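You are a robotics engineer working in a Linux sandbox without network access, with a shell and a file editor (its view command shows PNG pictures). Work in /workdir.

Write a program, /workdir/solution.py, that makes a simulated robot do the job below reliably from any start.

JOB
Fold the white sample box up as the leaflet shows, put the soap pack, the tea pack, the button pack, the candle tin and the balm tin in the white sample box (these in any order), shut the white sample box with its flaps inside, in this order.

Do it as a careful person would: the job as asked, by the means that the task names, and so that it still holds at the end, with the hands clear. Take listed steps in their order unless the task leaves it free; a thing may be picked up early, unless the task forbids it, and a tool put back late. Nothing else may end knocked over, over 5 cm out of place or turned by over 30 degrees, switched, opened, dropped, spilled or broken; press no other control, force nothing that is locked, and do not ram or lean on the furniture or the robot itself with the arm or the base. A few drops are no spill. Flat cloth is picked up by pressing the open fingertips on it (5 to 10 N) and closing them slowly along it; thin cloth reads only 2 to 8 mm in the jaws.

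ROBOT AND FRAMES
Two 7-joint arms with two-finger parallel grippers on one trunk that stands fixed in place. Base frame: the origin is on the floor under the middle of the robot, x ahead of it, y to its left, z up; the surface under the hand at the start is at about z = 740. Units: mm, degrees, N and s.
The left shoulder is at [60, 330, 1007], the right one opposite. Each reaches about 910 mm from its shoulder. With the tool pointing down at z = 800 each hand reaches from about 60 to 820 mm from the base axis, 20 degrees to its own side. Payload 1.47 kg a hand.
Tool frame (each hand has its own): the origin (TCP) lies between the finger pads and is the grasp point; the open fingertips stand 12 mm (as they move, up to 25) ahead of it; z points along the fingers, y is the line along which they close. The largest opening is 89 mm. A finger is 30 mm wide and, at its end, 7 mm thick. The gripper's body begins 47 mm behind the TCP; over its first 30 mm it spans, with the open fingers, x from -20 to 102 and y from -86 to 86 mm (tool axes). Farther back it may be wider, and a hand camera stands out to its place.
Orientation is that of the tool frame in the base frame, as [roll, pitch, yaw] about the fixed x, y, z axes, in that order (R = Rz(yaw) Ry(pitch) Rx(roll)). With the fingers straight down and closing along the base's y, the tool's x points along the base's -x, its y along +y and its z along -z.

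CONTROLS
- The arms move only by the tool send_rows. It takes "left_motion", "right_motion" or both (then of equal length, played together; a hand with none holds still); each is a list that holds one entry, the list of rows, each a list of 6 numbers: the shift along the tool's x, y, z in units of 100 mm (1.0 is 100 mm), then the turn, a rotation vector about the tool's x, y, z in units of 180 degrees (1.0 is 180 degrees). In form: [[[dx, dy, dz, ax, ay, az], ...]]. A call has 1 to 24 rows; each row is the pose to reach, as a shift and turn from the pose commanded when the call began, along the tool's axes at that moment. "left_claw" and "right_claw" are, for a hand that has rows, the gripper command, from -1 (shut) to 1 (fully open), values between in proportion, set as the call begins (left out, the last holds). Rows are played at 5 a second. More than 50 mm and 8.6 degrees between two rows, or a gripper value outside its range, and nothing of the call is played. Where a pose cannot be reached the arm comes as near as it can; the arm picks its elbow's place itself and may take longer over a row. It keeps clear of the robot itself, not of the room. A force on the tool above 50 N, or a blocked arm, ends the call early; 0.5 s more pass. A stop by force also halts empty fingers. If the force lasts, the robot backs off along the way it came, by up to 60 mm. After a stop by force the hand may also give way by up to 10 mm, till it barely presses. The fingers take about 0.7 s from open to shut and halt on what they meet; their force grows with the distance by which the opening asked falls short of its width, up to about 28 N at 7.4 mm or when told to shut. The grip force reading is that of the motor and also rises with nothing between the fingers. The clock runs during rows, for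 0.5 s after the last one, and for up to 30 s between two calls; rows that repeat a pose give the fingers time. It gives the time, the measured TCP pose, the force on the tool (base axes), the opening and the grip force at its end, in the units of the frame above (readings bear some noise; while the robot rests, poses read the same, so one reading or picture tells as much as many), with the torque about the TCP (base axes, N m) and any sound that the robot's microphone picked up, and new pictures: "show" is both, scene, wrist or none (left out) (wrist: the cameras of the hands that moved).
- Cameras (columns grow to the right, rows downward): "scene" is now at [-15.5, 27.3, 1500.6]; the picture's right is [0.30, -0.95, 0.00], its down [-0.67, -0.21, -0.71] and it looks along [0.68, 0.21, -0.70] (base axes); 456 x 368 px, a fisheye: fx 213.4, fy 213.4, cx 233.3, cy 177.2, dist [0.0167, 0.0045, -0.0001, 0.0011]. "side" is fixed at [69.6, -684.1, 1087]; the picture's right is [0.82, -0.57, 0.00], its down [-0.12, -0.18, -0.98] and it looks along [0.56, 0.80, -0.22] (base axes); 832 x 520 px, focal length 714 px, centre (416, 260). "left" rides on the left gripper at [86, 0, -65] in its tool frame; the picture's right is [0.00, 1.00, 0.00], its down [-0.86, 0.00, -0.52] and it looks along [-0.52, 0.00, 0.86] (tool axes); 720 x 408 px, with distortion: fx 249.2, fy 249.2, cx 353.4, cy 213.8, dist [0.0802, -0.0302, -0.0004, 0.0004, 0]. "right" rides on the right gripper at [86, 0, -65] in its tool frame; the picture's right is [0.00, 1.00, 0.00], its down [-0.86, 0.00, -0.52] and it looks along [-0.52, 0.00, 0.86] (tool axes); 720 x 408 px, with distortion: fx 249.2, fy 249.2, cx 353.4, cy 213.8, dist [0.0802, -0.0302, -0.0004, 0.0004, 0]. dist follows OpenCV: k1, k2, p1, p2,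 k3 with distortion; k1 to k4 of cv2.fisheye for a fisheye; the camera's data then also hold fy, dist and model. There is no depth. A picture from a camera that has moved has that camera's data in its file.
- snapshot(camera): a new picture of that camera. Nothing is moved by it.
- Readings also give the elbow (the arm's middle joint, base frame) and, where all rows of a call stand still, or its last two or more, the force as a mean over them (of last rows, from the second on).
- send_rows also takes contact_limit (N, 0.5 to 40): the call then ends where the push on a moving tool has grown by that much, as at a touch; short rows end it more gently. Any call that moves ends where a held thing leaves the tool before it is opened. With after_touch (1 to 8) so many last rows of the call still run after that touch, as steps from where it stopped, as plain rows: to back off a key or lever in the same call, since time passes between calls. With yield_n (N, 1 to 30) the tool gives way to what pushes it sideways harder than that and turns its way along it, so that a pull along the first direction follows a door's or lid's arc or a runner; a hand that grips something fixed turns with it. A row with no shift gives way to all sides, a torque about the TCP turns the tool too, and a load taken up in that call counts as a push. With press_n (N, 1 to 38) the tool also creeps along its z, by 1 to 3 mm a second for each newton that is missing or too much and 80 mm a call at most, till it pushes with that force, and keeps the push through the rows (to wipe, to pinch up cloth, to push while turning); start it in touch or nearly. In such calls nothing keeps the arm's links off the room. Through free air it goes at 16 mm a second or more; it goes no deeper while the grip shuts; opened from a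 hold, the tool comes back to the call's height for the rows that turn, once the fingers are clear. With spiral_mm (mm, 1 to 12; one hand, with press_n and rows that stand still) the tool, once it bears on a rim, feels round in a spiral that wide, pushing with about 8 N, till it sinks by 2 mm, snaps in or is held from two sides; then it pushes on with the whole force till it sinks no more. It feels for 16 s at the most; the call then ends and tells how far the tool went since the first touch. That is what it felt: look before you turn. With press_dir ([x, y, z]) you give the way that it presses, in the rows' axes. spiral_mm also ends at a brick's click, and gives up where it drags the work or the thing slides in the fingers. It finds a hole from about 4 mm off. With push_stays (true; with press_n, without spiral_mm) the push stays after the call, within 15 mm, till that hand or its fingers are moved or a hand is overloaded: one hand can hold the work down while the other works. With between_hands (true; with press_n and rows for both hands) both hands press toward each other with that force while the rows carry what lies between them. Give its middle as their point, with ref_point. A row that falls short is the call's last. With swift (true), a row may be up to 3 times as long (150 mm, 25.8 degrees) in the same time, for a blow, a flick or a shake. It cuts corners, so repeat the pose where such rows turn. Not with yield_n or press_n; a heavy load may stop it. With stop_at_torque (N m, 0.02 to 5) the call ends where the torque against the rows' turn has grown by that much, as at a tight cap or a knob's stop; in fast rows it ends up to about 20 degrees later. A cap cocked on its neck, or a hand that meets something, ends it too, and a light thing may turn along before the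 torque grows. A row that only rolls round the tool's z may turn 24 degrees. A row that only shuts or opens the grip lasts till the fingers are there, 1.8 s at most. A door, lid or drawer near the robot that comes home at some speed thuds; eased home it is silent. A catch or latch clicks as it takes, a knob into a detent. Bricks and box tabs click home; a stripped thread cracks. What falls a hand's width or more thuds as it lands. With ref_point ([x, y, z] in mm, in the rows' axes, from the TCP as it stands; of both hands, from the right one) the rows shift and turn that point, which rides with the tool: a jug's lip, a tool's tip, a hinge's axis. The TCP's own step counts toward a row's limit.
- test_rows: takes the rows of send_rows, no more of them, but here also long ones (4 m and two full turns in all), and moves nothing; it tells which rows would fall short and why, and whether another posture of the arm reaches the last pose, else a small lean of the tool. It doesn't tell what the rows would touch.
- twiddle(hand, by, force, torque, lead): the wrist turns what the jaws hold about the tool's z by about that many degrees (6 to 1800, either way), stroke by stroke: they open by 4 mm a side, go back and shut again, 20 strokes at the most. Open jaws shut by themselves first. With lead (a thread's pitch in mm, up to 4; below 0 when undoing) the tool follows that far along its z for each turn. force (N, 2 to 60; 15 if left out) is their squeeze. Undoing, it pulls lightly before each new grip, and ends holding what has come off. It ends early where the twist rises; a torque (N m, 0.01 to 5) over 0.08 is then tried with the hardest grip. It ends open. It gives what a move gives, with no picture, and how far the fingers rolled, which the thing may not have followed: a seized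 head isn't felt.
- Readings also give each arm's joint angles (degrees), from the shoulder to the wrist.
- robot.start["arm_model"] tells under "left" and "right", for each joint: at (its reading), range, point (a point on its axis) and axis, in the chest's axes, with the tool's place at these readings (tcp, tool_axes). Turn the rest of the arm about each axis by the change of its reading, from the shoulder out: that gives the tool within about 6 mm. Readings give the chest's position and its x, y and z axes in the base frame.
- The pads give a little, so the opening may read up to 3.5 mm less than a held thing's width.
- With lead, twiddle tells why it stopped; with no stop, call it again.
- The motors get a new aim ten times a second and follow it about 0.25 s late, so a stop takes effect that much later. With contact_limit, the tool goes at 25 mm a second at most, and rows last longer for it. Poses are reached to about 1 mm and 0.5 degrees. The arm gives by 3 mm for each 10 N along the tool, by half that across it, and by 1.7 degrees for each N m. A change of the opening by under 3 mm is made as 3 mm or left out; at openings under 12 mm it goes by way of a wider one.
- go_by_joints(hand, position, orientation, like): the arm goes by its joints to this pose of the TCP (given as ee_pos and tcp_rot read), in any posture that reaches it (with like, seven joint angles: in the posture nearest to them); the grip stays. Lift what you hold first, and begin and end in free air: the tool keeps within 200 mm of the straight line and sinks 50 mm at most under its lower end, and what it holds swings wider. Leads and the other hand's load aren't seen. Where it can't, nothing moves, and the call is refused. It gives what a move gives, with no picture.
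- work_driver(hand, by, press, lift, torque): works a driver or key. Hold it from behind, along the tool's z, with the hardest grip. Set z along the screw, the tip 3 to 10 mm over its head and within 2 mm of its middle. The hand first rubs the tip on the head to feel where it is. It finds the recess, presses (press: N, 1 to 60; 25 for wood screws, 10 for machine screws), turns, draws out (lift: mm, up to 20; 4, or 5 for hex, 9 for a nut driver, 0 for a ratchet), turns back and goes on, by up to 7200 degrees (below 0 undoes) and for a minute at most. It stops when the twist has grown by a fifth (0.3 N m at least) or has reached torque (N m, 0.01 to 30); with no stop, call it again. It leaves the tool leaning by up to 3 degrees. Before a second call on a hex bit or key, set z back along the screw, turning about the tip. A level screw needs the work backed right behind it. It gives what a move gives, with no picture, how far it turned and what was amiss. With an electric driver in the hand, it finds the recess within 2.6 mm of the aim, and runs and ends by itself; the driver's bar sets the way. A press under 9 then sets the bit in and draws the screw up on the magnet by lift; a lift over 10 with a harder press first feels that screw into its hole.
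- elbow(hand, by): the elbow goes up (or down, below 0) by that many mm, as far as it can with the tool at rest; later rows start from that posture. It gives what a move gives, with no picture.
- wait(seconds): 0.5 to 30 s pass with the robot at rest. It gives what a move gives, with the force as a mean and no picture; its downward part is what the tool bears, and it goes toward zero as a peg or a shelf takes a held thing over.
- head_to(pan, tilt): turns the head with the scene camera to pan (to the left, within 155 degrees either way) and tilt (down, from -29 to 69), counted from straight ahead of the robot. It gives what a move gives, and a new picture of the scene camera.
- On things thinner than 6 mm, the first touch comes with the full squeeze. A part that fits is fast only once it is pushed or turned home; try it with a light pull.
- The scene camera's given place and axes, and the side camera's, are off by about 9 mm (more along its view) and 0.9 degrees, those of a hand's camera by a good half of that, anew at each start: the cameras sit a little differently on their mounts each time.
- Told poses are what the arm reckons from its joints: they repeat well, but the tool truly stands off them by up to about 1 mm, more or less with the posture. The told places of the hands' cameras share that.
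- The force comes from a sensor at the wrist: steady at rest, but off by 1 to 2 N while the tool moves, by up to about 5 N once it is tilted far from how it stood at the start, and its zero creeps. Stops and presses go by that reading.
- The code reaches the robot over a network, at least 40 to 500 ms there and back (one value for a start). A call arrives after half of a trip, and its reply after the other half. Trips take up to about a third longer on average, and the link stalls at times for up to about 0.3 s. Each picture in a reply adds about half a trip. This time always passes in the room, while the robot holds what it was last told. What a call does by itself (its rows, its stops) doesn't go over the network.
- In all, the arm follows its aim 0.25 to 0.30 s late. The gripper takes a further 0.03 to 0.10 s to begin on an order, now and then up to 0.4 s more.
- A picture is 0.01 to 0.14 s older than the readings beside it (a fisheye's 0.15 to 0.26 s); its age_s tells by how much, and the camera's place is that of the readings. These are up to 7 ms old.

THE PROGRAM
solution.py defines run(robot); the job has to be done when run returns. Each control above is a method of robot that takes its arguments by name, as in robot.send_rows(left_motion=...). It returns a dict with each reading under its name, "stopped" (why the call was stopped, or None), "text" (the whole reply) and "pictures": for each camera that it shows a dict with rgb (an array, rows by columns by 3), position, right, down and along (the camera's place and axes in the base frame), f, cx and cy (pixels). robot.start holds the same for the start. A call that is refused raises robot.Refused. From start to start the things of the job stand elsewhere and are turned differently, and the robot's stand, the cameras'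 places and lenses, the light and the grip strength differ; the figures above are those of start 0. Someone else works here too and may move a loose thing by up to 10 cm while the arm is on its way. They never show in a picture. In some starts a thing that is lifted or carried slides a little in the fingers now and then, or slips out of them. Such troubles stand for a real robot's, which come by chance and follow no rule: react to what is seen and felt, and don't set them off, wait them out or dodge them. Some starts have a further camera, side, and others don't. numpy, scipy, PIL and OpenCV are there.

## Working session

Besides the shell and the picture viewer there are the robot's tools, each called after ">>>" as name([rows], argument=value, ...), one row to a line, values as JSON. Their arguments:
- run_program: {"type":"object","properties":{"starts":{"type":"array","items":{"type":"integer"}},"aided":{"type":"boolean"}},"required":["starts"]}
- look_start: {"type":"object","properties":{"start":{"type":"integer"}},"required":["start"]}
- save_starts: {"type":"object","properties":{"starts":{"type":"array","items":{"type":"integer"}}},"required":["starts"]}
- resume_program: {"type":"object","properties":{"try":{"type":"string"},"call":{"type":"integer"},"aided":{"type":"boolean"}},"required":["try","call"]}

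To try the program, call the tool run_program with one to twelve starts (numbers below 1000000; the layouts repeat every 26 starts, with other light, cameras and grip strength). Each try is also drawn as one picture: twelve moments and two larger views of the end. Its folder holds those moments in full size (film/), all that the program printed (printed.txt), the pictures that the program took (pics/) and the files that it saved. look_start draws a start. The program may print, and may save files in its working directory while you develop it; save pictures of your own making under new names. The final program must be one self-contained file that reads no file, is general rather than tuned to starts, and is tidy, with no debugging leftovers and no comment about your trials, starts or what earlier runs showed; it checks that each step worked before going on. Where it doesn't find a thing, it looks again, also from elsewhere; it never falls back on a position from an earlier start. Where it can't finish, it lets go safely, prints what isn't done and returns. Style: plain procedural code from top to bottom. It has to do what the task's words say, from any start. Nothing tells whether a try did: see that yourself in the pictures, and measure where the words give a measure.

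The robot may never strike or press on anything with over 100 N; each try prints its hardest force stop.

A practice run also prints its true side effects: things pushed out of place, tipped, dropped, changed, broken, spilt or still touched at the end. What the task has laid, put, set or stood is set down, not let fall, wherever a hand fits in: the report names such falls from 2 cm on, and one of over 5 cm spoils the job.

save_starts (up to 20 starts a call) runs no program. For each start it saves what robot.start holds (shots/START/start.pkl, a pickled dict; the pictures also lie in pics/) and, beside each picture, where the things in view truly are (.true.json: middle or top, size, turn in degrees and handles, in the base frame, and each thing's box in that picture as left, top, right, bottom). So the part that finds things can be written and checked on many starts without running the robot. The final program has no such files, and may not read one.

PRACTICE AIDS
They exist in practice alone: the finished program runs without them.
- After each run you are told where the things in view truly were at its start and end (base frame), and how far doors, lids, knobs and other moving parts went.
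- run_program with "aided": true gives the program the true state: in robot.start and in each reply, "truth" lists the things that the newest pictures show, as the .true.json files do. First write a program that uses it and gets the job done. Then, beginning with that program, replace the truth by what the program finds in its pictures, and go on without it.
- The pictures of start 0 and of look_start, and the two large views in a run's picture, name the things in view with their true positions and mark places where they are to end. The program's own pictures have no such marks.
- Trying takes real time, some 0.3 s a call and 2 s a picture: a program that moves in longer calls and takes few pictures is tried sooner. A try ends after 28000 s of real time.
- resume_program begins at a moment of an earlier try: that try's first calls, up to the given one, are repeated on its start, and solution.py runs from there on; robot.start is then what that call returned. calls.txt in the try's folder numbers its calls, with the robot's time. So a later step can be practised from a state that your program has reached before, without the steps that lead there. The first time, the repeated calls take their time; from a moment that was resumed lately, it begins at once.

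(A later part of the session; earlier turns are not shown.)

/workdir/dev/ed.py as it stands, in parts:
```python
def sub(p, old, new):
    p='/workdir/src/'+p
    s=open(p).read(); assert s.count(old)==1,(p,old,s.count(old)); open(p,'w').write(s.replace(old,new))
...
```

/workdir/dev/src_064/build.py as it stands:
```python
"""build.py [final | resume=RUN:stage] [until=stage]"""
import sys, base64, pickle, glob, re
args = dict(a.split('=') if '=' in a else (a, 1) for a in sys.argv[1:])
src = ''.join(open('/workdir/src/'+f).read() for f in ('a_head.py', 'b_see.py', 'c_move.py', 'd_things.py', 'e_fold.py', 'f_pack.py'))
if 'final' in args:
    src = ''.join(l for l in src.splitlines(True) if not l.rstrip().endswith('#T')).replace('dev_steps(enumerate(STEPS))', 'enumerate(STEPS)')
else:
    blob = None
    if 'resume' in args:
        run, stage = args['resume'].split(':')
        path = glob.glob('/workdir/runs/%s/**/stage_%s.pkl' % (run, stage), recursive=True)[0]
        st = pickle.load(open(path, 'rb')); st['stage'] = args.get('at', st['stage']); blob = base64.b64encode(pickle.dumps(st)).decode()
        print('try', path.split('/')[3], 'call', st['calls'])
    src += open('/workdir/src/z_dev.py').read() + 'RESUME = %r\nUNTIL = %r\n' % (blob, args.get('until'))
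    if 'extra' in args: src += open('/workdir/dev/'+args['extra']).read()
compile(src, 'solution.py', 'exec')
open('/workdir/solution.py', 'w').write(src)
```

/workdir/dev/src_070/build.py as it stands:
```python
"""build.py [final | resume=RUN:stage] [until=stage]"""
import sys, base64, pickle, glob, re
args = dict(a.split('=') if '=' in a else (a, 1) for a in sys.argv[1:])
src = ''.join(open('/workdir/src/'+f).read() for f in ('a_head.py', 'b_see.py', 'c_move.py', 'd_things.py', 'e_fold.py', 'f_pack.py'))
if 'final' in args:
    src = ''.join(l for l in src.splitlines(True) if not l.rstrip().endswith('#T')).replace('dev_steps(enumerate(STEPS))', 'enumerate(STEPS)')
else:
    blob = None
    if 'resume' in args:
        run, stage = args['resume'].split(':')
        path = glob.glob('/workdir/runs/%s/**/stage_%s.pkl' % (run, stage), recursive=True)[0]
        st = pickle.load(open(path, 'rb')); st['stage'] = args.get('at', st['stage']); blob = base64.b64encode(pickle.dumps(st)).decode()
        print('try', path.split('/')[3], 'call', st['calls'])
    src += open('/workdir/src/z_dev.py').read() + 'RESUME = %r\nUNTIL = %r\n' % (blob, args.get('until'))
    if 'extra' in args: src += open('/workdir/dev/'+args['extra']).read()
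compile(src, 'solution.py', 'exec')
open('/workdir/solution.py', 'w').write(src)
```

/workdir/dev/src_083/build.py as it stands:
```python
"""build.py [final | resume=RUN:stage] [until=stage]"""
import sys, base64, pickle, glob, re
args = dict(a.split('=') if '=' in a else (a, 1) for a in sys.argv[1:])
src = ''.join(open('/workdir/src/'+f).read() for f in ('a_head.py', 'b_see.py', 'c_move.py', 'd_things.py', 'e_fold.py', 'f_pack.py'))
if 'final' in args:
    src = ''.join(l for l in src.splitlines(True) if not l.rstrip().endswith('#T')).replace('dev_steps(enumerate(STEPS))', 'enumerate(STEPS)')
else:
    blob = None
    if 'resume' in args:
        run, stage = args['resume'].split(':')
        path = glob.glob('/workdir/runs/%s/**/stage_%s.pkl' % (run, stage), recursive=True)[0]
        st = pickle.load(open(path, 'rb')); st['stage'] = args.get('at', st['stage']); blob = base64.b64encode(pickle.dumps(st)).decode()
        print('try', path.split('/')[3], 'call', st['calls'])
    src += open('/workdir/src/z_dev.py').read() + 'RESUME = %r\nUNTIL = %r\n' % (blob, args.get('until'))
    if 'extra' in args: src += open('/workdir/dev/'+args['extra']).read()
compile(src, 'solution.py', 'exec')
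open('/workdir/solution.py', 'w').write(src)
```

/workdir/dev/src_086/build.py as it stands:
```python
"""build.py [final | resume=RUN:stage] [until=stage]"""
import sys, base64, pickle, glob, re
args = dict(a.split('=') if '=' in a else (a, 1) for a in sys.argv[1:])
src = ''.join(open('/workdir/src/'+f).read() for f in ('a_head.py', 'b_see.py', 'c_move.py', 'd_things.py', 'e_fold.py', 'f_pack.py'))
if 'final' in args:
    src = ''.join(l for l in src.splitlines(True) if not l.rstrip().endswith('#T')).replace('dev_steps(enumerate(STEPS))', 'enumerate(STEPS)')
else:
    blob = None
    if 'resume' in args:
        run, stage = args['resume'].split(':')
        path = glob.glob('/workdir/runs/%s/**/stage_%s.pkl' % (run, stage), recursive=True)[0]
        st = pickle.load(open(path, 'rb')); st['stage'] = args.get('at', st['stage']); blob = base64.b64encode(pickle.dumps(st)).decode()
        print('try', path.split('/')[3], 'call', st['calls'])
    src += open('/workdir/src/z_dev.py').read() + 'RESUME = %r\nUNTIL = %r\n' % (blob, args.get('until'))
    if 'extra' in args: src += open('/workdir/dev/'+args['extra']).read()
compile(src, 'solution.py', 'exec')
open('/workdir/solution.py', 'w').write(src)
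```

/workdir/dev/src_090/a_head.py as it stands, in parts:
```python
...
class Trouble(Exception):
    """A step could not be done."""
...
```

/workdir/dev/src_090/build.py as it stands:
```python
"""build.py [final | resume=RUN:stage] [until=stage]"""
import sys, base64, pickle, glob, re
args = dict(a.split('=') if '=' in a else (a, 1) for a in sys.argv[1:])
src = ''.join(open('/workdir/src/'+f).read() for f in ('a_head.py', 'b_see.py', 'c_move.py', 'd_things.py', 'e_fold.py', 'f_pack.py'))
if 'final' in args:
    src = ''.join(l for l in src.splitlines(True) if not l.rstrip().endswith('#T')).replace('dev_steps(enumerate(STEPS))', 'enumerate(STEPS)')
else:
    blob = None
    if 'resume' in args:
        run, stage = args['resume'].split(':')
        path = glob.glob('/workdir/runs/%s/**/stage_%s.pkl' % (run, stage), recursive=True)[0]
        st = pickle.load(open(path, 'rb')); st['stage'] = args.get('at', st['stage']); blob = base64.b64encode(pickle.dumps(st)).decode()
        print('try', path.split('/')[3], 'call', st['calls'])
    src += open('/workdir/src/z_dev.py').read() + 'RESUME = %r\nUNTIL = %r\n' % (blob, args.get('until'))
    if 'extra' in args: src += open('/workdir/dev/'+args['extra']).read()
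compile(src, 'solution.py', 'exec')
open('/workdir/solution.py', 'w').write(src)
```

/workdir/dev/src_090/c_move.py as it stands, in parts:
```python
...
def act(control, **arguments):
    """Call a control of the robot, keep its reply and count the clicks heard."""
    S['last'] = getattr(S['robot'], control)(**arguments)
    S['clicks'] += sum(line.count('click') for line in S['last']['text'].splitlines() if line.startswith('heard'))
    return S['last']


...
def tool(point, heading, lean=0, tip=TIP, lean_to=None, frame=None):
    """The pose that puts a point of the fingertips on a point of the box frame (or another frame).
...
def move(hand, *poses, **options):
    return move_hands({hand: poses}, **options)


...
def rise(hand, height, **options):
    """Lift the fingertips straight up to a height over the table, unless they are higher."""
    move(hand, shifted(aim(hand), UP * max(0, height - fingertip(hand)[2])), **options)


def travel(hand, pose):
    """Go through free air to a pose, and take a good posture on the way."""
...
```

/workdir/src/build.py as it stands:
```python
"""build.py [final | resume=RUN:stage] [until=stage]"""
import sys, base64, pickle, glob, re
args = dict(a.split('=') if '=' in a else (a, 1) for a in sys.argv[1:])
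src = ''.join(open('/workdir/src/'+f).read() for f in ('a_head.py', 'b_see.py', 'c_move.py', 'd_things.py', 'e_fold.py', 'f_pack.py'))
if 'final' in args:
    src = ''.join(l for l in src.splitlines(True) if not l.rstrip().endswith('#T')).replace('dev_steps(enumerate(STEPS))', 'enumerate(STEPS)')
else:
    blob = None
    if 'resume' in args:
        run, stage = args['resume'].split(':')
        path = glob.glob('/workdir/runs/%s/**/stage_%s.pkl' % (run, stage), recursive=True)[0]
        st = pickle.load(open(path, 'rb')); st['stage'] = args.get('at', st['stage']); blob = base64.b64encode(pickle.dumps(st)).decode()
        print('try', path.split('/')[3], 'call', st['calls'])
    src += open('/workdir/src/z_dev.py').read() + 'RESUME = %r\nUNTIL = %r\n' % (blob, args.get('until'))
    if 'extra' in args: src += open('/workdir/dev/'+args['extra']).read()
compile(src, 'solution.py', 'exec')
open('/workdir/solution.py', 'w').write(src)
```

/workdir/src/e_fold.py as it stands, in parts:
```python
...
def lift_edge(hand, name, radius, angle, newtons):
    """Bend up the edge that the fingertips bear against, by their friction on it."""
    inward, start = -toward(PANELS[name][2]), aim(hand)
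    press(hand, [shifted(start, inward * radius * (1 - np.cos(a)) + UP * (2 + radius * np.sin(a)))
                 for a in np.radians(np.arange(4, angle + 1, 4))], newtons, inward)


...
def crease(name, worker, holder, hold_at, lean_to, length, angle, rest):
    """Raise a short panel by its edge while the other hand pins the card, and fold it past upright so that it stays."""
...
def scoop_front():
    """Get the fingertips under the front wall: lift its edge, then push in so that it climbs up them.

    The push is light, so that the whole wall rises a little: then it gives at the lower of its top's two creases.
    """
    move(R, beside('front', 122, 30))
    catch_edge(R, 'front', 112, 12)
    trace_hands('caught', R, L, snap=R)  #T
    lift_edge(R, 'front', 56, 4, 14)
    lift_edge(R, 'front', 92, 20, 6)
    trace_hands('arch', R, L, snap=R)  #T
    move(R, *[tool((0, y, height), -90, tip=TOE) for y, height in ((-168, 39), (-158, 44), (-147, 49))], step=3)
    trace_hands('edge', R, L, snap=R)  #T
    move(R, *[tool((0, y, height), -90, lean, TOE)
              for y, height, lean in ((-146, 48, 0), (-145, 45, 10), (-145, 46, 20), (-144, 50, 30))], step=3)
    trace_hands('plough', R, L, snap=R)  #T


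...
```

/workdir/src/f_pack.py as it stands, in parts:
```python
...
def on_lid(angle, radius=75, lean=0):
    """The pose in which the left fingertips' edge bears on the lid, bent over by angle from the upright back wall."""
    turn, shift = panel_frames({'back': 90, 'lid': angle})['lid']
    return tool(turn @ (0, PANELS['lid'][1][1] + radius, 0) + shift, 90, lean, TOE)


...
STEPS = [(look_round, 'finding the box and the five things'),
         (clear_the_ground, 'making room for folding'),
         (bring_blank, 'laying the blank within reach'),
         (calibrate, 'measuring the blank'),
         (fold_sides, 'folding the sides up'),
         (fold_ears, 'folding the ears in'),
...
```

>>> resume_program(try="091_start98", call=236, aided=true)

```text
start 98: the program ran to its end; ended at 620 s after 87 calls; force stops 0; side effects: sample box is still touched; picture: runs/107_start98/film.png
truly, at the start (base frame, mm): white sample box middle [644.0, 177.0, 741.0], turned 21.0 degrees; soap pack middle [541.0, -59.0, 749.0], turned -9.0 degrees; white sample box inside top [643.0, 178.0, 743.0], turned 21.0 degrees; tea pack middle [739.0, -214.0, 749.0], turned 103.0 degrees; button pack middle [777.0, -21.0, 748.0], turned 60.0 degrees; candle tin middle [733.0, -104.0, 749.0], turned 44.0 degrees; balm tin middle [639.0, -105.0, 749.0], turned -160.0 degrees; white sample box left side middle [538.0, 136.0, 741.0], turned to -0.0 degrees (shut 90.0, open 0.0); white sample box left back ear middle [501.0, 232.0, 741.0], turned to 0.0 degrees (shut 90.0, open 0.0); white sample box left front ear middle [575.0, 40.0, 741.0], turned to -0.0 degrees (shut 90.0, open 0.0); white sample box left lid wing middle [475.0, 331.0, 741.0],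 turned to 0.0 degrees (shut 90.0, open 0.0); white sample box back wall middle [607.0, 273.0, 741.0], turned to -0.0 degrees (shut 90.0, open 0.0); white sample box front wall middle [681.0, 80.0, 741.0], turned to -0.0 degrees (shut 90.0, open 0.0); white sample box lid middle [571.0, 365.0, 741.0], turned to 0.0 degrees (shut 90.0, open 0.0); white sample box wall top middle [692.0, 53.0, 741.0], turned to -0.0 degrees (shut 90.0, open 0.0); white sample box inner wall middle [702.0, 25.0, 741.0], turned to -0.0 degrees (shut 90.0, open 0.0)
truly, at the end (base frame, mm): white sample box middle [476.0, 29.0, 741.0], turned 1.0 degrees; white sample box inside top [476.0, 31.0, 743.0], turned 1.0 degrees; tea pack middle [471.0, -395.0, 749.0], turned 84.0 degrees; button pack middle [686.0, -303.0, 748.0], turned 38.0 degrees; white sample box inner wall middle [481.0, -134.0, 742.0], turned to 0.7 degrees (shut 90.0, open 0.0); white sample box left back ear middle [417.0, 101.0, 769.0], turned to 88.9 degrees (shut 90.0, open 0.0); white sample box right back ear middle [533.0, 104.0, 769.0], turned to 88.8 degrees (shut 90.0, open 0.0); white sample box back wall middle [474.0, 132.0, 742.0], turned to 0.3 degrees (shut 90.0, open 0.0); white sample box wall top middle [480.0, -104.0, 742.0], turned to 0.6 degrees (shut 90.0, open 0.0); white sample box left side middle [389.0, 27.0, 768.0], turned to 88.2 degrees (shut 90.0, open 0.0); white sample box right side middle [564.0, 31.0, 768.0], turned to 87.8 degrees (shut 90.0, open 0.0); white sample box front wall middle [479.0, -74.0, 742.0], turned to -0.0 degrees (shut 90.0, open 0.0); white sample box left front ear middle [420.0, -47.0, 769.0], turned to 87.5 degrees (shut 90.0, open 0.0); white sample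 box right front ear middle [537.0, -44.0, 769.0], turned to 87.9 degrees (shut 90.0, open 0.0); white sample box lid middle [471.0, 230.0, 742.0], turned to -0.3 degrees (shut 90.0, open 0.0); white sample box left lid wing middle [369.0, 231.0, 742.0], turned to 0.1 degrees (shut 90.0, open 0.0)
truly, parts that move: white sample box left side turns from 90 (shut) to 0 (open) degrees: -0 at the start, -0 to 88.4 on the way, 88.2 at the end; white sample box left back ear turns from 90 (shut) to 0 (open) degrees: 0 at the start, 0 to 89 on the way, 88.9 at the end; white sample box left front ear turns from 90 (shut) to 0 (open) degrees: -0 at the start, -0 to 87.7 on the way, 87.5 at the end; white sample box left lid wing turns from 90 (shut) to 0 (open) degrees: 0 at the start, 0 to 0.1 on the way, 0.1 at the end; white sample box back wall turns from 90 (shut) to 0 (open) degrees: -0 at the start, -0 to 0.3 on the way, 0.3 at the end; white sample box front wall turns from 90 (shut) to 0 (open) degrees: -0 at the start, -0 to 9.2 on the way, -0 at the end; white sample box lid turns from 90 (shut) to 0 (open) degrees: 0 at the start, -0.3 to 0 on the way, -0.3 at the end; white sample box wall top turns from 90 (shut) to 0 (open) degrees: -0 at the start, -0 to 14.2 on the way, 0.6 at the end
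The box is folded, packed and shut. @323
```

```bash
cd /workdir/runs; grep -A1 -E "ARCH" $(ls -d */ | tail -1)log.txt | grep -v '^--' | paste - - | cut -c1-130
```

```text
  ARCH 0 r [  -0.  -191.6   35.4] F[ 1. -6.  2.] LS=88 RS=88 LF=88 RF=88 LB=89 RB=89 FW=9 WT=10 IW=9	      FW=9 WT=10 IW=9
  ARCH 1 r [   0.  -190.7   33.8] F[ 0. -7.  3.] FW=8 WT=12 IW=11	      FW=8 WT=12 IW=11
  ARCH 2 r [  -0.3 -188.5   34.2] F[-0. -8.  3.] FW=6 WT=14 IW=14	      FW=6 WT=14 IW=14
  ARCH 0 r [   0.4 -189.3   35.1] F[ 1. -7.  2.] FW=9 WT=11 IW=10	      FW=9 WT=11 IW=10
  ARCH 1 r [  -0.1 -189.4   34.3] F[-0. -7.  2.] 	      FW=8 WT=12 IW=11
  ARCH 2 r [   0.  -187.9   34.6] F[-0. -8.  3.] FW=6 WT=14 IW=13	      FW=6 WT=14 IW=13
  ARCH 0 r [   0.2 -188.4   35.6] F[ 0. -6.  2.] FW=9 WT=12 IW=11	      FW=9 WT=12 IW=11
  ARCH 1 r [   0.5 -188.5   34.7] F[ 0. -8.  3.] 	      FW=8 WT=12 IW=11
  ARCH 2 r [   0.1 -187.2   35.3] F[ 0. -8.  3.] FW=6 WT=14 IW=13	      FW=6 WT=14 IW=13
```

```bash
cd /workdir/dev; python3 - <<'EOF'
from ed import *
sub('e_fold.py', """    lift_edge(R, 'front', 56, 4, 14)
    lift_edge(R, 'front', 92, 20, 6)
""", """    lift_edge(R, 'front', 72, 32, 9)
""")
sub('e_fold.py', "((-168, 39), (-158, 44), (-147, 49))", "((-168, 40), (-158, 44), (-147, 49))")
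EOF
cat > x_shut.py <<'EOF'

_th = trace_hands
FAULT = ['lid 65']
def trace_hands(label, *hands, snap=None):
    _th(label, *hands, snap=snap)
    if label in FAULT:
        FAULT.remove(label)
        raise Trouble('injected')
EOF
cd ../src; python3 build.py resume=091_start99:shut extra=x_shut.py
```

```text
try 091_start99 call 503
```

>>> resume_program(try="091_start99", call=503, aided=true)

```text
start 99: the program ran to its end; ended at 1160 s after 56 calls; force stops 0; side effects: none; picture: runs/108_start99/film.png
truly, at the start (base frame, mm): white sample box middle [454.0, 133.0, 741.0], turned 20.0 degrees; soap pack middle [844.0, -119.0, 749.0], turned -5.0 degrees; white sample box inside top [453.0, 135.0, 743.0], turned 20.0 degrees; tea pack middle [633.0, -15.0, 749.0], turned -52.0 degrees; button pack middle [807.0, 49.0, 748.0], turned 71.0 degrees; candle tin middle [589.0, -104.0, 749.0], turned 157.0 degrees; balm tin middle [720.0, 42.0, 749.0], turned -170.0 degrees; white sample box right back ear middle [524.0, 269.0, 741.0], turned to 0.0 degrees (shut 90.0, open 0.0); white sample box right side middle [560.0, 173.0, 741.0], turned to -0.0 degrees (shut 90.0, open 0.0); white sample box back wall middle [418.0, 230.0, 741.0], turned to -0.0 degrees (shut 90.0, open 0.0); white sample box right lid wing middle [479.0, 361.0, 741.0], turned to 0.0 degrees (shut 90.0, open 0.0); white sample box right front ear middle [596.0, 76.0, 741.0], turned to -0.0 degrees (shut 90.0, open 0.0); white sample box lid middle [384.0, 322.0, 741.0], turned to 0.0 degrees (shut 90.0, open 0.0); white sample box front wall middle [490.0, 37.0, 741.0], turned to -0.0 degrees (shut 90.0, open 0.0); white sample box inner wall middle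 [510.0, -19.0, 741.0], turned to -0.0 degrees (shut 90.0, open 0.0); white sample box wall top middle [500.0, 9.0, 741.0], turned to -0.0 degrees (shut 90.0, open 0.0)
truly, at the end (base frame, mm): white sample box middle [467.0, -143.0, 741.0], turned -1.0 degrees; soap pack middle [412.0, -165.0, 752.0], turned -92.0 degrees; white sample box inside top [467.0, -141.0, 743.0], turned -1.0 degrees; tea pack middle [519.0, -167.0, 752.0], turned -92.0 degrees; button pack middle [459.0, -167.0, 751.0], turned -2.0 degrees; candle tin middle [432.0, -105.0, 752.0], turned 124.0 degrees; balm tin middle [500.0, -106.0, 752.0], turned 146.0 degrees; white sample box wall top middle [465.0, -216.0, 795.0], turned to 90.2 degrees (shut 90.0, open 0.0); white sample box lid flap middle [465.0, -208.0, 778.0], turned to 89.0 degrees (shut 90.0, open 0.0); white sample box right front ear middle [523.0, -217.0, 768.0], turned to 89.6 degrees (shut 90.0, open 0.0); white sample box front wall middle [465.0, -220.0, 768.0], turned to 89.5 degrees (shut 90.0, open 0.0); white sample box inner wall middle [465.0, -212.0, 768.0], turned to 89.0 degrees (shut 90.0, open 0.0); white sample box lid middle [467.0, -135.0, 797.0], turned to 90.4 degrees (shut 90.0, open 0.0); white sample box left front ear middle [409.0, -215.0, 767.0], turned to 89.6 degrees (shut 90.0, open 0.0); white sample box right lid wing middle [548.0, -141.0, 777.0], turned to 91.0 degrees (shut 90.0, open 0.0); white sample box right side middle [553.0, -145.0, 768.0], turned to 89.7 degrees (shut 90.0, open 0.0)
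truly, parts that move: white sample box right back ear turns from 90 (shut) to 0 (open) degrees: 0 at the start, -27.5 to 153.4 on the way, 89.5 at the end; white sample box right side turns from 90 (shut) to 0 (open) degrees: -0 at the start, -0 to 146.1 on the way, 89.7 at the end; white sample box back wall turns from 90 (shut) to 0 (open) degrees: -0 at the start, -0.2 to 90.5 on the way, 87.5 at the end; white sample box right lid wing turns from 90 (shut) to 0 (open) degrees: 0 at the start, 0 to 152.8 on the way, 91 at the end; white sample box right front ear turns from 90 (shut) to 0 (open) degrees: -0 at the start, -27.6 to 149.6 on the way, 89.6 at the end; white sample box lid turns from 90 (shut) to 0 (open) degrees: 0 at the start, -0.3 to 94.3 on the way, 90.4 at the end; white sample box front wall turns from 90 (shut) to 0 (open) degrees: -0 at the start, -0 to 90.5 on the way, 89.5 at the end; white sample box inner wall turns from 90 (shut) to 0 (open) degrees: -0 at the start, -0 to 108.8 on the way, 89 at the end
Trouble: injected @515
The box is folded, packed and shut. @559
```

```bash
cd /workdir/runs; cat $(ls -d */ | tail -1)log.txt; cat ../src/d_things.py
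```

```text
== shut @503 t=1031 cpu 1
  lid 52 l [ -2.1  34.  101. ] F[-1.  2.  1.] r [  0.3 -80.   53.3] F[ 1. -0.  7.] LF=90 RF=90 FW=90 WT=90 IW=89 LID=54 LW=89 RW=91 FL=85
  lid 65 l [-2.  24.9 86.8] F[-1.  2.  1.] r [   0.2 -113.9   79.8] F[0. 0. 0.] BW=90 LID=67
Trouble: injected
box [ 468.  -145.2   -1.6] 0.99 err [ 2.  -2.2 -0.6] RS=89 LID=36 @525
  lid 52 l [  0.1  33.9 100.6] F[-1.  2.  0.] r [  0.7 -81.2  53.1] F[ 1. -0.  7.] LID=60
  lid 65 l [-0.6 24.3 86.7] F[-0.  2.  1.] r [   0.9 -114.3   80. ] F[0. 1. 0.] LID=67
gap 124 @538
  pushed l [-1.  24.8 86.6] F[-1.  3.  1.] r [ -0.4 -73.   80.1] F[ 0. -0.  0.] FL=103
gap 123 @540
  lid 75 l [-0.5 20.1 74.8] F[0. 3. 1.] r [  0.  -76.9  65.7] F[ 1. -0.  0.] LID=77 FL=102
gap 123 @542
  down l [-0.5 17.1 56. ] F[-3.  4.  6.] LB=90 RB=90 LID=92 FL=88
  drawn back l [-0.2 19.1 56.3] F[-1. -1.  5.] BW=88 LID=94 FL=86
  seen lid [     0.  -1654.  -9679. -22242. -34160.]
box [ 468.  -145.2   -1.6] 2.00 err [ 1.  -2.2 -0.6] LID=90 FL=89 @559
== end @559 t=1160 cpu 2
The box is folded, packed and shut.

# ---------------------------------------------------------------- looking round

def stand_by(hand):
    """Raise a hand to its own side of the table, from where its camera sees all of it."""
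    side = 1 if hand == L else -1
    travel(hand, tool((520, 50 + 350 * side, 260), 90 * side, frame=BASE))


def feel_table():
    """Touch a bare spot of the table to learn its height."""
    grid = table_grid(6)
    bare = np.max([sample(pic['table'], project(pic, grid)) for pic in look(R, 'scene')], axis=0) > 0.5
    room = np.minimum(cv2.distanceTransform(bare.astype(np.uint8), cv2.DIST_L2, 3) * 6, 90)
    score = room * 10 - np.linalg.norm(grid[..., :2] - [480, -330], axis=-1)
    spot = grid[np.unravel_index(np.argmax(score), score.shape)]
    move(R, tool((spot[0], spot[1], 25), -90, frame=BASE), jaws=0)
    if not touch_down(R, 50):
        raise Trouble('the table is not where it should be')
    S['table'] += fingertip(R)[2]
    stand_by(R)


def survey_table(pics):
    """Find the table's near edge, its right edge, and what stands at its back."""
    grid = table_grid(6)
    xs, ys = grid[:, 0, 0], grid[0, :, 1]
    bare = np.max([sample(pic['table'], project(pic, grid)) for pic in pics], axis=0) > 0.5
    S['near'] = xs[np.argmax(bare[:, np.abs(ys) < 420].mean(axis=1) > 0.35)]
    S['right'] = ys[np.argmax(bare[(xs > 350) & (xs < 700)].mean(axis=0) > 0.5)]
    seen = np.max([sample(np.maximum(pic['table'], box_mask(pic, S['box'], {})), project(pic, grid))
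                   for pic in pics], axis=0)
    taken = cv2.morphologyEx((seen < 0.5).astype(np.uint8), cv2.MORPH_OPEN, np.ones((15, 15), np.uint8))
    taken[xs < 550] = 0
    S['room'] = cv2.distanceTransform(1 - taken, cv2.DIST_L2, 3) * 6


def room_at(points):
    """How far points are from whatever stands at the back of the table."""
    return sample(S['room'], (points[..., ::-1] - [-750, 100]) / 6)


def measure_box(*cameras):
    """Measure the box's place by its flat and firm panels; look for it from above if it is not there."""
    frames = panel_frames(S['folds'])
    names = [name for name in PANELS if frames[name][0][2, 2] > 0.999 or name in S['firm']]

    def fitted(pics, place, reaches):
        where, share = fit_box(pics, place, S['folds'], names, reaches=reaches)
        return where, share * (room_at(where[None, :2])[0] > 40)

    def sought(pics, *others):
        places = search_box([*pics, *others], S['folds'], range(-40, 41, 4) if S['folds'] else range(-180, 180, 4))
        places += [where, search_near([*pics, *others], S['box'], S['folds'])]
        return max((fitted(pics, place, (14, 10, 6, 3)) for place in places), key=lambda fit: fit[1])

    pics = look(*cameras)
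    where, share = fitted(pics, S['box'], (14, 6, 3))
    if share < 0.6:
        trace('lost', where, share)  #T
        where, share = sought(pics)
    if share < 0.6:
        stand_by(R)
        stand_by(L)
        pics = look(L, R)
        where, share = sought(pics, *look('scene'))
    trace_box(where, share)  #T
    if share < 0.35:
        raise Trouble('the box is not to be seen')
    S['box'] = np.array([where[0], where[1], wrapped(where[2])])
    return pics


def fit_mounts(pics):
    """Learn from pictures of the flat blank how the cameras sit on the hands. Tells whether that worked."""
    before = dict(S['mount'])
    where, share = fit_box(pics, S['box'], {}, list(PANELS), cameras=(L, R), reaches=(25, 14, 6, 3, 3))
    trace_box(where, share)  #T
    trace('mounts', S['mount'][L], S['mount'][R])  #T
    S.update(dict(box=where) if share > 0.85 else dict(mount=before))
    return share > 0.85


def look_down(name, near):
    """Measure a thing near a point from straight above, however it lies. Gives its width as seen, or None."""
    for _ in range(2):
        hover(R, tool((near[0], near[1] + 85, 140), -90, frame=BASE))
        grid = grid_round(near, 25)
        patches = thing_patches(look(R)[0], name, grid)
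        if not patches or cv2.contourArea(cv2.convexHull(patches[0])) < 600:
            return None
        middle, sides, angle = cv2.minAreaRect(np.float32(grid[patches[0][:, 0, 1], patches[0][:, 0, 0], :2]))
        S['things'][name] = np.array([*middle, angle + 90 * (sides[0] < sides[1])])
        trace_thing(name, S['things'][name], 1, 'from above', *sides)  #T
        if np.linalg.norm(np.subtract(middle, near[:2])) < 15:
            break
        near = middle
    return min(sides)


def is_flat(name, width):
    """Whether a thing that shows this width from above lies flat, and neither on edge nor up on a wall."""
    return bool(width) and 30 < width < 1.18 * THINGS[name]['size'][1]


def note_loose_things(pics):
    """Keep track of the things that lie loose on the table, as far as the pictures show them."""
    for name, was in S['things'].items():
        where = None if in_tray(was) else find_thing(pics, name)
        if where is not None and not in_tray(where):
            S['things'][name] = where


def locate(name):
    """Look for a thing from the side, then in the tray, then with the other cameras, then from over the table."""
    stand_by(R)
    pics = look(R)
    note_loose_things(pics)
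    where = find_thing(pics, name)
    if S['firm'] and (where is None or in_tray(where)) and look_down(name, S['box'] if where is None else where):
        return
    if where is None:
        pics += look(L, 'scene')
        where = find_thing(pics[1:], name)
    for x, y, heading in ((640, -150, -90), (420, -420, 0), (560, -20, -45), (420, -200, -90), (560, -380, -90)):
        if where is None:
            travel(R, tool((x, y, 300), heading, frame=BASE))
            pics += look(R, 'scene')
            where = find_thing(pics[-2:], name)
    if where is None:
        where = find_thing(pics, name, least_share=0.1)
    if where is None:
        raise Trouble(f'the {name} is not to be seen')
    trace_thing(name, where, 1, 'located', len(pics))  #T
    S['things'][name] = where


def survey_things(pics):
    """Find all five things, and look again for those that the pictures do not show."""
    for name in THINGS:
        where = find_thing(pics, name)
        if where is None:
            locate(name)
        else:
            S['things'][name] = where
        trace_thing(name, S['things'][name], 1)  #T


# ---------------------------------------------------------------- handling the things

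def grasp_pose(where, heading, lean, width, lift=0.0):
    """The pose in which the jaws hold a thing of this width that stands lift above the table at where."""
    point = np.array([where[0], where[1], 5 + lift]) - toward(heading) * (15 - lean / 5)
    return tool(point, heading, -lean, tip=np.add(open_tip(width), (-15, 0, 0)), frame=BASE)


def drawn_back(pose, distance, height=0):
    """A pose drawn back along the fingers, and raised."""
    return pose[0] - pose[1][:, 2] * distance + UP * height, pose[1]


def walls():
    """The outlines of the tray's walls, with a margin; none before they stand."""
    halves = ((77, -80), (95, -80), (95, 80), (77, 80)), ((-90, 62), (90, 62), (90, 85), (-90, 85))
    return [placed([(sign * x, sign * y, 0) for x, y in wall], S['box'])
            for sign in (1, -1) for wall in halves if S['firm']]


def neighbours(name):
    """The outlines of all things but one."""
    return [placed(thing_corners(other), at) for other, at in S['things'].items() if other != name]


def clearance(points, outlines):
    """Each point's distance from the nearest of some outlines; below zero within one."""
    hulls = [cv2.convexHull(np.float32(outline[:, :2])) for outline in outlines]
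    return np.array([min((-cv2.pointPolygonTest(hull, (float(x), float(y)), True) for hull in hulls), default=np.inf)
                     for x, y in points])


def finger_gap(name):
    """How far each finger keeps from a thing as it goes down beside it."""
    return 5 if in_tray(S['things'][name]) else 12


def choose_grasp(name, wanted=None):
    """The merit, hand, heading, lean and width of the grasp that takes a thing with most room for the fingers.

    With a wanted heading, the right hand takes the thing across its width and as near to that heading as it can.
    Without, the jaws may meet a far pack askew; they square it as they close.
    """
    where, gap = S['things'][name], finger_gap(name)
    length, width, _ = THINGS[name]['size']
    choices = []
    for hand in (R, L) if wanted is None and not in_tray(where) else (R,):
        distance, ahead = np.linalg.norm(where[:2] - shoulder(hand)[:2]), bearing(hand, where)
        for turn in range(0, 360, 15 if is_tin(name) else 10 if wanted is None else 180):
            off, skew = wrapped(where[2] + turn - ahead), 0 if is_tin(name) else abs(wrapped(turn, 90))
            heading, across = ahead + off, length if abs(wrapped(turn, 180)) > 45 else width
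            fingers = [where[:2] + (toward(heading) * a + toward(heading + 90) * side * (across / 2 + b))[:2]
                       for a in (-15, 0, 15) for b in (gap, gap + 12) for side in (-1, 1)]
            room = min(clearance(fingers, walls()).min(), max(clearance(fingers, neighbours(name)).min(), -4))
            awkward = abs(off if wanted is None else heading - wanted) / 10 + across - width + 60 * (hand == L)
            for lean in (0, 15, 30, 40, 50):
                gain = 275 * toward(lean)[1] * toward(off)[0] - 135 * (1 - toward(lean)[0]) + lean / 2
                if abs(off) <= (125 if lean == 0 else 60) and distance < 712 + gain and skew <= 20:
                    choices.append((6 * min(room, 10) - lean - awkward - 3 * skew, hand, heading, lean, across))
    for merit, hand, heading, lean, across in sorted(choices, reverse=True)[:30]:
        pose = grasp_pose(where[:2] + toward(bearing(hand, where))[:2] * 6, heading, lean, across)
        if posture(hand, drawn_back(pose, 80, 50)) is not None and posture(hand, pose) is not None:
            return merit, hand, heading, lean, across
    return -np.inf, None, 0, 0, 0


def hover_over(name, wanted):
    """Bring a hand over a thing and measure it from there. Gives the hand, heading, lean and width to take it with."""
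    inside = in_tray(S['things'][name])
    if inside and not is_flat(name, look_down(name, S['things'][name])):
        return None
    for _ in range(3):
        _, hand, heading, lean, width = choose_grasp(name, wanted)
        if hand is None:
            raise Trouble(f'the {name} lies out of reach')
        was = S['things'][name]
        pose = grasp_pose(was, heading, lean, width)
        travel(hand, drawn_back(pose, 80, 50))
        move(hand, drawn_back(pose, 70), jaws=width + 2 * finger_gap(name) + lean / 4)
        where, share = (was, 1) if inside else fit_thing(look(hand)[0], name, was)
        trace_thing(name, where, share, hand, heading, lean, width)  #T
        if share < 0.3:
            break
        S['things'][name] = where
        turned = 0 if is_tin(name) else wrapped(where[2] - was[2], 180)
        if np.linalg.norm(where[:2] - was[:2]) < 30 and abs(turned) < 25:
            return hand, heading + turned, lean, width
        if hand == L:
            stand_by(L)
    return None


def nudge(name):
    """Draw a thing toward open ground by its top, so that it falls flat if it leans or stands on edge.

    One that lies flat in the tray is left alone: it would only take the tray with it.
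    """
    width = look_down(name, S['things'][name])
    middle, across = S['things'][name] * [1, 1, 0], S['things'][name][2] + 90
    if not width or is_flat(name, width) and in_tray(middle):
        return
    strokes = []
    for way in across + np.arange(0, 360, 45):
        end = middle + toward(way) * 45
        room = min(*clearance([end[:2]], walls() + neighbours(name)), end[0] - S['near'] - 30, end[1] - S['right'], 45)
        toppling = abs(toward(way - across)[0]) * (width <= 30)
        strokes.append((room + 40 * toppling + 100 * (in_tray(end) == in_tray(middle)), way))
    way = max(strokes)[1]
    heading = wrapped(way + 115, 180) - 25
    for shift in range(0, 25, 5):
        start = middle + toward(way) * shift
        if clearance([(start + toward(heading) * a)[:2] for a in (-15, 0, 15)], walls()).min() > 3:
            break
    hover(R, tool(start + UP * 80, heading, frame=BASE))
    set_jaws(R, 0)
    if touch_down(R, 72):
        trace('  nudge', way, shift, fingertip(R))  #T
        press(R, [(aim(R)[0] + toward(way) * 45, aim(R)[1])], 3, -UP, step=5)
    rise(R, 90)
    locate(name)


def holds(hand, width):
    return abs(opening(hand) - width + 1) < 4


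def pick_up(name, wanted=None):
    """Take a thing in the jaws. Gives the grasp's hand, heading, lean and width, and how high the fingers stopped.

    Where that fails it gives None, after looking where the thing is, and nudging it if it lies as before.
    """
    grasp = hover_over(name, wanted)
    where = S['things'][name]
    if grasp:
        hand, heading, lean, width = grasp
        pose = grasp_pose(where, heading, lean, width, CARD * in_tray(where))
        move(hand, drawn_back(pose, 65))
        if move(hand, pose, step=5, contact_limit=4):
            move(hand, drawn_back(aim(hand), 2))
        set_jaws(hand, 0)
        trace('held', opening(hand), reading(hand)[0][2] - pose[0][2])  #T
        if holds(hand, width):
            return *grasp, max(0, reading(hand)[0][2] - pose[0][2])
        set_jaws(hand, opening(hand) + 10)
        rise(hand, 80)
    stand_by(L)
    locate(name)
    now = S['things'][name][:2]
    if np.linalg.norm(now - where[:2]) < 45 and np.linalg.norm(now - shoulder(R)[:2]) < 670:
        nudge(name)
    return None


def way_to(hand, name, goal):
    """The corner of a thing's way to a goal, and its lift on the way: low, if the way leads round all else."""
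    start, outlines = S['things'][name][:2], walls() + neighbours(name)
    farthest = max(690, np.linalg.norm(start - shoulder(hand)[:2]))
    corners = [(start + goal) / 2 + (x, y) for x in range(-160, 161, 32) for y in range(-160, 161, 32)]
    for corner in sorted(corners, key=lambda at: np.linalg.norm(at - start) ** 2 + np.linalg.norm(at - goal) ** 2):
        if (330 < np.linalg.norm(corner - shoulder(hand)[:2]) < farthest and room_at(corner[None])[0] > 100
                and corner[0] > S['near'] + 70 and corner[1] > S['right'] + 50):
            points = np.vstack([np.linspace(start, corner, 15), np.linspace(corner, goal, 15)])
            room = clearance(points, outlines)
            if np.all(room >= np.minimum(42, room[0] - 1 + np.linalg.norm(points - start, axis=1) / 4)):
                return corner, 8
    return (start + goal) / 2, 30 if clearance(np.linspace(start, goal, 20), walls()).min() > 25 else 70


def carry(name, grasp, goal, heading):
    """Carry a thing over the table to a goal, and turn the hand to a heading. Tells whether it is still held."""
    hand, first, lean, width, high = grasp
    corner, lift = way_to(hand, name, goal)
    trace('  way', corner, goal, lift)  #T
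    way = zip((S['things'][name], corner, goal), np.linspace(first, heading, 3))
    return not move(hand, *[grasp_pose(*at, lean, width, high + lift) for at in way], step=30) and holds(hand, width)


def lower(hand):
    """Lower what the hand holds, if anything, till it stands. Gives the fingertips' height then."""
    toe = np.add(open_tip(opening(hand)), (-15, 0, 0))
    for limit in (2, 3, 3):
        height = fingertip(hand, toe)[2]
        if opening(hand) > 12:
            move(hand, shifted(aim(hand), -UP * (height + 2)), contact_limit=limit)
        if not 10 < fingertip(hand, toe)[2] < height - 2:
            break
    trace('  set down', fingertip(hand, toe)[2], force(hand))  #T
    return fingertip(hand, toe)[2]


def set_down(hand):
    """Lower what the hand holds and let go of it. Gives the fingertips' height then."""
    height = lower(hand)
    set_jaws(hand, opening(hand) + 8)
    return height


def free_spot(hand, name):
    """A place for a thing, clear of the others, off the ground that folding and packing need, near the right arm."""
    xs, ys = ((400, 500, 600, 690), (-300, -400)) if hand == R else ((560, 640), (-110, -30, 50))
    others = [at[:2] for other, at in S['things'].items() if other != name]
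    spots = [np.array([x + dx, max(y, S['right'] + 55)]) for x in xs for y in ys for dx in (0, -30)]

    def merit(spot):
        room = min(np.linalg.norm(spot - other) for other in others)
        return 10 * min(room, 60 + clearance([spot], [placed(FLAT, S['box'])])[0], 98) + spot[0] / 10 - spot[1] / 3

    return max(spots, key=merit)


def in_the_way(name):
    """Whether a thing lies on the ground that folding needs, or where the right hand cannot take it from above."""
    where = S['things'][name]
    return where[1] > -270 or not 300 < np.linalg.norm(where[:2] - shoulder(R)[:2]) < 690


def set_aside(name):
    """Try to move a thing to a free spot. Where that fails, look where it lies now."""
    grasp = pick_up(name)
    if grasp:
        hand, heading, *_, high = grasp
        was, spot = S['things'][name], free_spot(hand, name)
        swing = bearing(hand, spot) - bearing(hand, was)
        arrived = carry(name, grasp, spot, heading + swing)
        stacked = set_down(hand) > 16 + high
        rise(hand, 80)
        S['things'][name] = np.array([spot[0], spot[1], was[2] + swing])
        if hand == L:
            stand_by(L)
        if not arrived:
            locate(name)
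        elif stacked:
            nudge(name)


def clear_the_ground():
    """Set the five things aside, where the right hand can take them from straight above."""
    for _ in range(20):
        if not any(map(in_the_way, THINGS)):
            travel(R, tool((560, -370, 260), -90, frame=BASE))
            survey_things(look(R))
            if not any(map(in_the_way, THINGS)):
                return
        set_aside(max(filter(in_the_way, THINGS), key=lambda name: choose_grasp(name)[0]))
    raise Trouble('the things could not be set aside')
```

```bash
cd /workdir/dev; cat > x_flap.py <<'EOF'

def fold_lid_flaps():
    travel(L, tool((-140, 215, 140), 180))
    crease(('wing', -1), L, R, (52, 215), -56, 46, 148, 88)
    crease(('wing', 1), R, L, (-52, 215), 90, 46, 148, 88)
    move(R, tool((80, 100, 130), -45), tool((0, -50, 130), -90))
    travel(L, tool((0, 330, 140), 90))
    crease('flap', L, R, (0, 155), -90, 46.3, 128, 79)
def press_lid_home():
    move(L, on_lid(77), on_lid(84), on_lid(92), step=5)
    trace_hands('down', L, snap=L)
    pressing = act('wait', seconds=20)['left_force'][2]
    rise(L, 150, step=15)
    act('wait', seconds=10)
    trace_hands('free', L, snap=L)
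    return pressing
STEPS[9] = (fold_lid_flaps, '')
STEPS[11] = (lambda: None, '')
EOF
cd ../src; python3 build.py resume=091_start99:fold_lid_flaps extra=x_flap.py
```

```text
try 091_start99 call 274
```

>>> resume_program(try="091_start99", call=274, aided=true)

```text
start 99: the program ran to its end; ended at 891 s after 131 calls; force stops 0; side effects: none; picture: runs/109_start99/film.png
truly, at the start (base frame, mm): white sample box middle [454.0, 133.0, 741.0], turned 20.0 degrees; soap pack middle [844.0, -119.0, 749.0], turned -5.0 degrees; white sample box inside top [453.0, 135.0, 743.0], turned 20.0 degrees; tea pack middle [633.0, -15.0, 749.0], turned -52.0 degrees; button pack middle [807.0, 49.0, 748.0], turned 71.0 degrees; candle tin middle [589.0, -104.0, 749.0], turned 157.0 degrees; balm tin middle [720.0, 42.0, 749.0], turned -170.0 degrees; white sample box right back ear middle [524.0, 269.0, 741.0], turned to 0.0 degrees (shut 90.0, open 0.0); white sample box right side middle [560.0, 173.0, 741.0], turned to -0.0 degrees (shut 90.0, open 0.0); white sample box back wall middle [418.0, 230.0, 741.0], turned to -0.0 degrees (shut 90.0, open 0.0); white sample box right lid wing middle [479.0, 361.0, 741.0], turned to 0.0 degrees (shut 90.0, open 0.0); white sample box right front ear middle [596.0, 76.0, 741.0], turned to -0.0 degrees (shut 90.0, open 0.0); white sample box lid middle [384.0, 322.0, 741.0], turned to 0.0 degrees (shut 90.0, open 0.0); white sample box front wall middle [490.0, 37.0, 741.0], turned to -0.0 degrees (shut 90.0, open 0.0); white sample box inner wall middle [510.0, -19.0, 741.0], turned to -0.0 degrees (shut 90.0, open 0.0); white sample box wall top middle [500.0, 9.0, 741.0], turned to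 -0.0 degrees (shut 90.0, open 0.0)
truly, at the end (base frame, mm): white sample box middle [465.0, -146.0, 741.0], turned -1.0 degrees; soap pack middle [368.0, -398.0, 749.0], turned -33.0 degrees; white sample box inside top [465.0, -145.0, 743.0], turned -1.0 degrees; tea pack middle [571.0, -395.0, 749.0], turned -90.0 degrees; button pack middle [689.0, -303.0, 748.0], turned 47.0 degrees; candle tin middle [686.0, -400.0, 749.0], turned 127.0 degrees; balm tin middle [466.0, -399.0, 749.0], turned 150.0 degrees; white sample box wall top middle [464.0, -220.0, 795.0], turned to 90.3 degrees (shut 90.0, open 0.0); white sample box right front ear middle [522.0, -220.0, 768.0], turned to 89.6 degrees (shut 90.0, open 0.0); white sample box front wall middle [464.0, -223.0, 768.0], turned to 89.5 degrees (shut 90.0, open 0.0); white sample box lid flap middle [465.0, -211.0, 772.0], turned to 87.1 degrees (shut 90.0, open 0.0); white sample box inner wall middle [465.0, -216.0, 768.0], turned to 88.9 degrees (shut 90.0, open 0.0); white sample box lid middle [465.0, -139.0, 794.0], turned to 92.6 degrees (shut 90.0, open 0.0); white sample box left front ear middle [408.0, -219.0, 767.0], turned to 89.6 degrees (shut 90.0, open 0.0); white sample box right lid wing middle [547.0, -143.0, 774.0], turned to 90.5 degrees (shut 90.0, open 0.0); white sample box right side middle [552.0, -147.0, 768.0], turned to 89.6 degrees (shut 90.0, open 0.0)
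truly, parts that move: white sample box right back ear turns from 90 (shut) to 0 (open) degrees: 0 at the start, -27.5 to 153.4 on the way, 90.1 at the end; white sample box right side turns from 90 (shut) to 0 (open) degrees: -0 at the start, -0 to 146.1 on the way, 89.6 at the end; white sample box back wall turns from 90 (shut) to 0 (open) degrees: -0 at the start, -0.2 to 90.5 on the way, 87.6 at the end; white sample box right lid wing turns from 90 (shut) to 0 (open) degrees: 0 at the start, 0 to 152 on the way, 90.5 at the end; white sample box right front ear turns from 90 (shut) to 0 (open) degrees: -0 at the start, -27.6 to 149.6 on the way, 89.6 at the end; white sample box lid turns from 90 (shut) to 0 (open) degrees: 0 at the start, -0.3 to 92.8 on the way, 92.6 at the end; white sample box front wall turns from 90 (shut) to 0 (open) degrees: -0 at the start, -0 to 90.5 on the way, 89.5 at the end; white sample box inner wall turns from 90 (shut) to 0 (open) degrees: -0 at the start, -0 to 108.8 on the way, 88.9 at the end
The box is folded, packed and shut. @405
```

```bash
cd /workdir/runs; cat $(ls -d */ | tail -1)log.txt | grep -v -E "gap|good"
```

```text
== fold_lid_flaps @274 t=577 cpu 1
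  touched l [-148.   214.4    1.6] F[-3.  2.  4.] 
  leant l [-140.3  214.     2.1] F[-13.  -0.   9.] 
  lifted l [-85.4 214.5  38.3] F[ 0.  1. -1.] r [ 58.3 214.1   6.3] F[ 1.  2. 30.] 
  over l [-67.7 214.7  21.1] F[-0.  2. -1.] LS=91 RS=89 LB=88 RB=89
miss @291 right 5.8 0.2 [-116.  -44.  138.   85.   53.   72.    8.] []
box [ 467.9 -132.1   -0.4] 0.84 err [ 0.9 -2.1  0.6]  @293
  seen ('wing', -1) [-4523. -2487.     0.]
  touched l [-147.7  214.5    1.8] F[-1.  3.  4.] 
  leant l [-137.1  214.3    2.1] F[-15.   1.   9.] 
  lifted l [-114.1  215.8   38. ] F[-8.  3.  4.] r [ 58.4 214.1   6.3] F[ 3.  4. 29.] 
  over l [-67.9 214.6  21.1] F[-2.  1.  2.] LW=149
miss @308 right 6.0 0.1 [-115.  -44.  136.   86.   54.   72.    7.] []
box [ 465.9 -136.4   -1.3] 0.90 err [ 0.9 -2.4  0.7] LW=89 @310
  seen ('wing', -1) [    0. -1938. -5276.]
  touched r [148.4 216.1   1.2] F[-1.  1.  4.] 
  leant r [141.5 213.1   1.3] F[13.  2.  0.] 
  lifted r [118.4 212.8  39.4] F[6. 0. 3.] l [-54.  213.4   3.8] F[-2.  5. 34.] 
  over r [ 67.8 215.7  21. ] F[ 3. -0.  2.] RW=151
miss @325 left 4.4 0.2 [ 115.  -33.  -89.  142.  -29.   35. -134.] []
box [ 460.9 -138.7   -1.9] 0.79 err [-0.1 -4.7  0.1] RW=91 @327
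  seen ('wing', 1) [    0. -1450. -3843.]
miss @329 left 4.6 0.1 [ 107.  -35.  -77.  139.  -27.   43. -133.] []
  touched l [  0.2 338.3   2. ] F[-2.  2.  5.] 
  leant l [  0.9 334.    2.2] F[-2. 14.  7.] 
  lifted l [ -0.3 312.8  38.5] F[-0.  7.  1.] r [  3.1 148.7   7.2] F[-5. -1. 31.] 
  over l [  0.3 267.2  30.1] F[0. 4. 0.] FL=135
miss @345 right 8.1 0.4 [-77. -42. 103. 120.  69.  61.  83.] []
box [ 458.6 -143.8   -2.2] 0.92 err [-6.4 -2.8 -1.2] FL=80 @347
  seen flap [    0. -2716. -7570.]
== raise_back @347 t=748 cpu 3
box [ 462.8 -142.8   -1.4] 0.86 err [-2.2 -1.8 -0.4] LF=90 RF=90 FW=90 WT=90 IW=89 @350
  lifted 3.2 l [ -0.3 169.4 179.2] F[ 2.  2. -3.] r [  0.5 -21.    8.2] F[-2.  2. 10.] 
  seen back [     0.  -3872.  -6724. -13086.]
back 16
  upright l [ -1.3  78.6 167.4] F[ 0.  2. -1.] r [  0.7 -22.2   8.4] F[-0.  1.  9.] LID=9
box [ 462.4 -145.1   -1.2] 0.85 err [-2.6 -2.1 -0.2]  @374
  seen back [ -275.     0. -1212. -2173.  -390. -1232. -2234.]
back 36
== <lambda> @374 t=813 cpu 3
== shut @374 t=813 cpu 3
  lid 52 l [ -0.9  32.7 102.6] F[-0.  2.  1.] r [  0.3 -81.   53.3] F[1. 0. 7.] LID=53
  lid 65 l [-1.  23.9 88.6] F[0. 2. 0.] r [  -0.1 -113.2   79.1] F[0. 1. 0.] BW=90 LID=65
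  pushed l [-1.  24.3 88.5] F[-0.  3.  1.] r [  0.  -73.6  80. ] F[ 1. -1. -0.] FL=106
  lid 75 l [-0.8 19.2 77. ] F[-0.  3.  3.] r [  0.2 -76.5  65.1] F[ 1. -2.  0.] LID=75
  down l [-0.5 15.4 56.2] F[-0.  1.  4.] LB=90 RB=90 LID=93 FL=88
  free l [ -1.2  15.9 147.1] F[-0.  1. -1.] BW=88
  seen lid [     0.   -703.  -8890. -21844. -31753.]
box [ 462.4 -145.1   -1.2] 2.00 err [-2.6  0.9 -0.2]  @405
== end @405 t=890 cpu 4
The box is folded, packed and shut.
```

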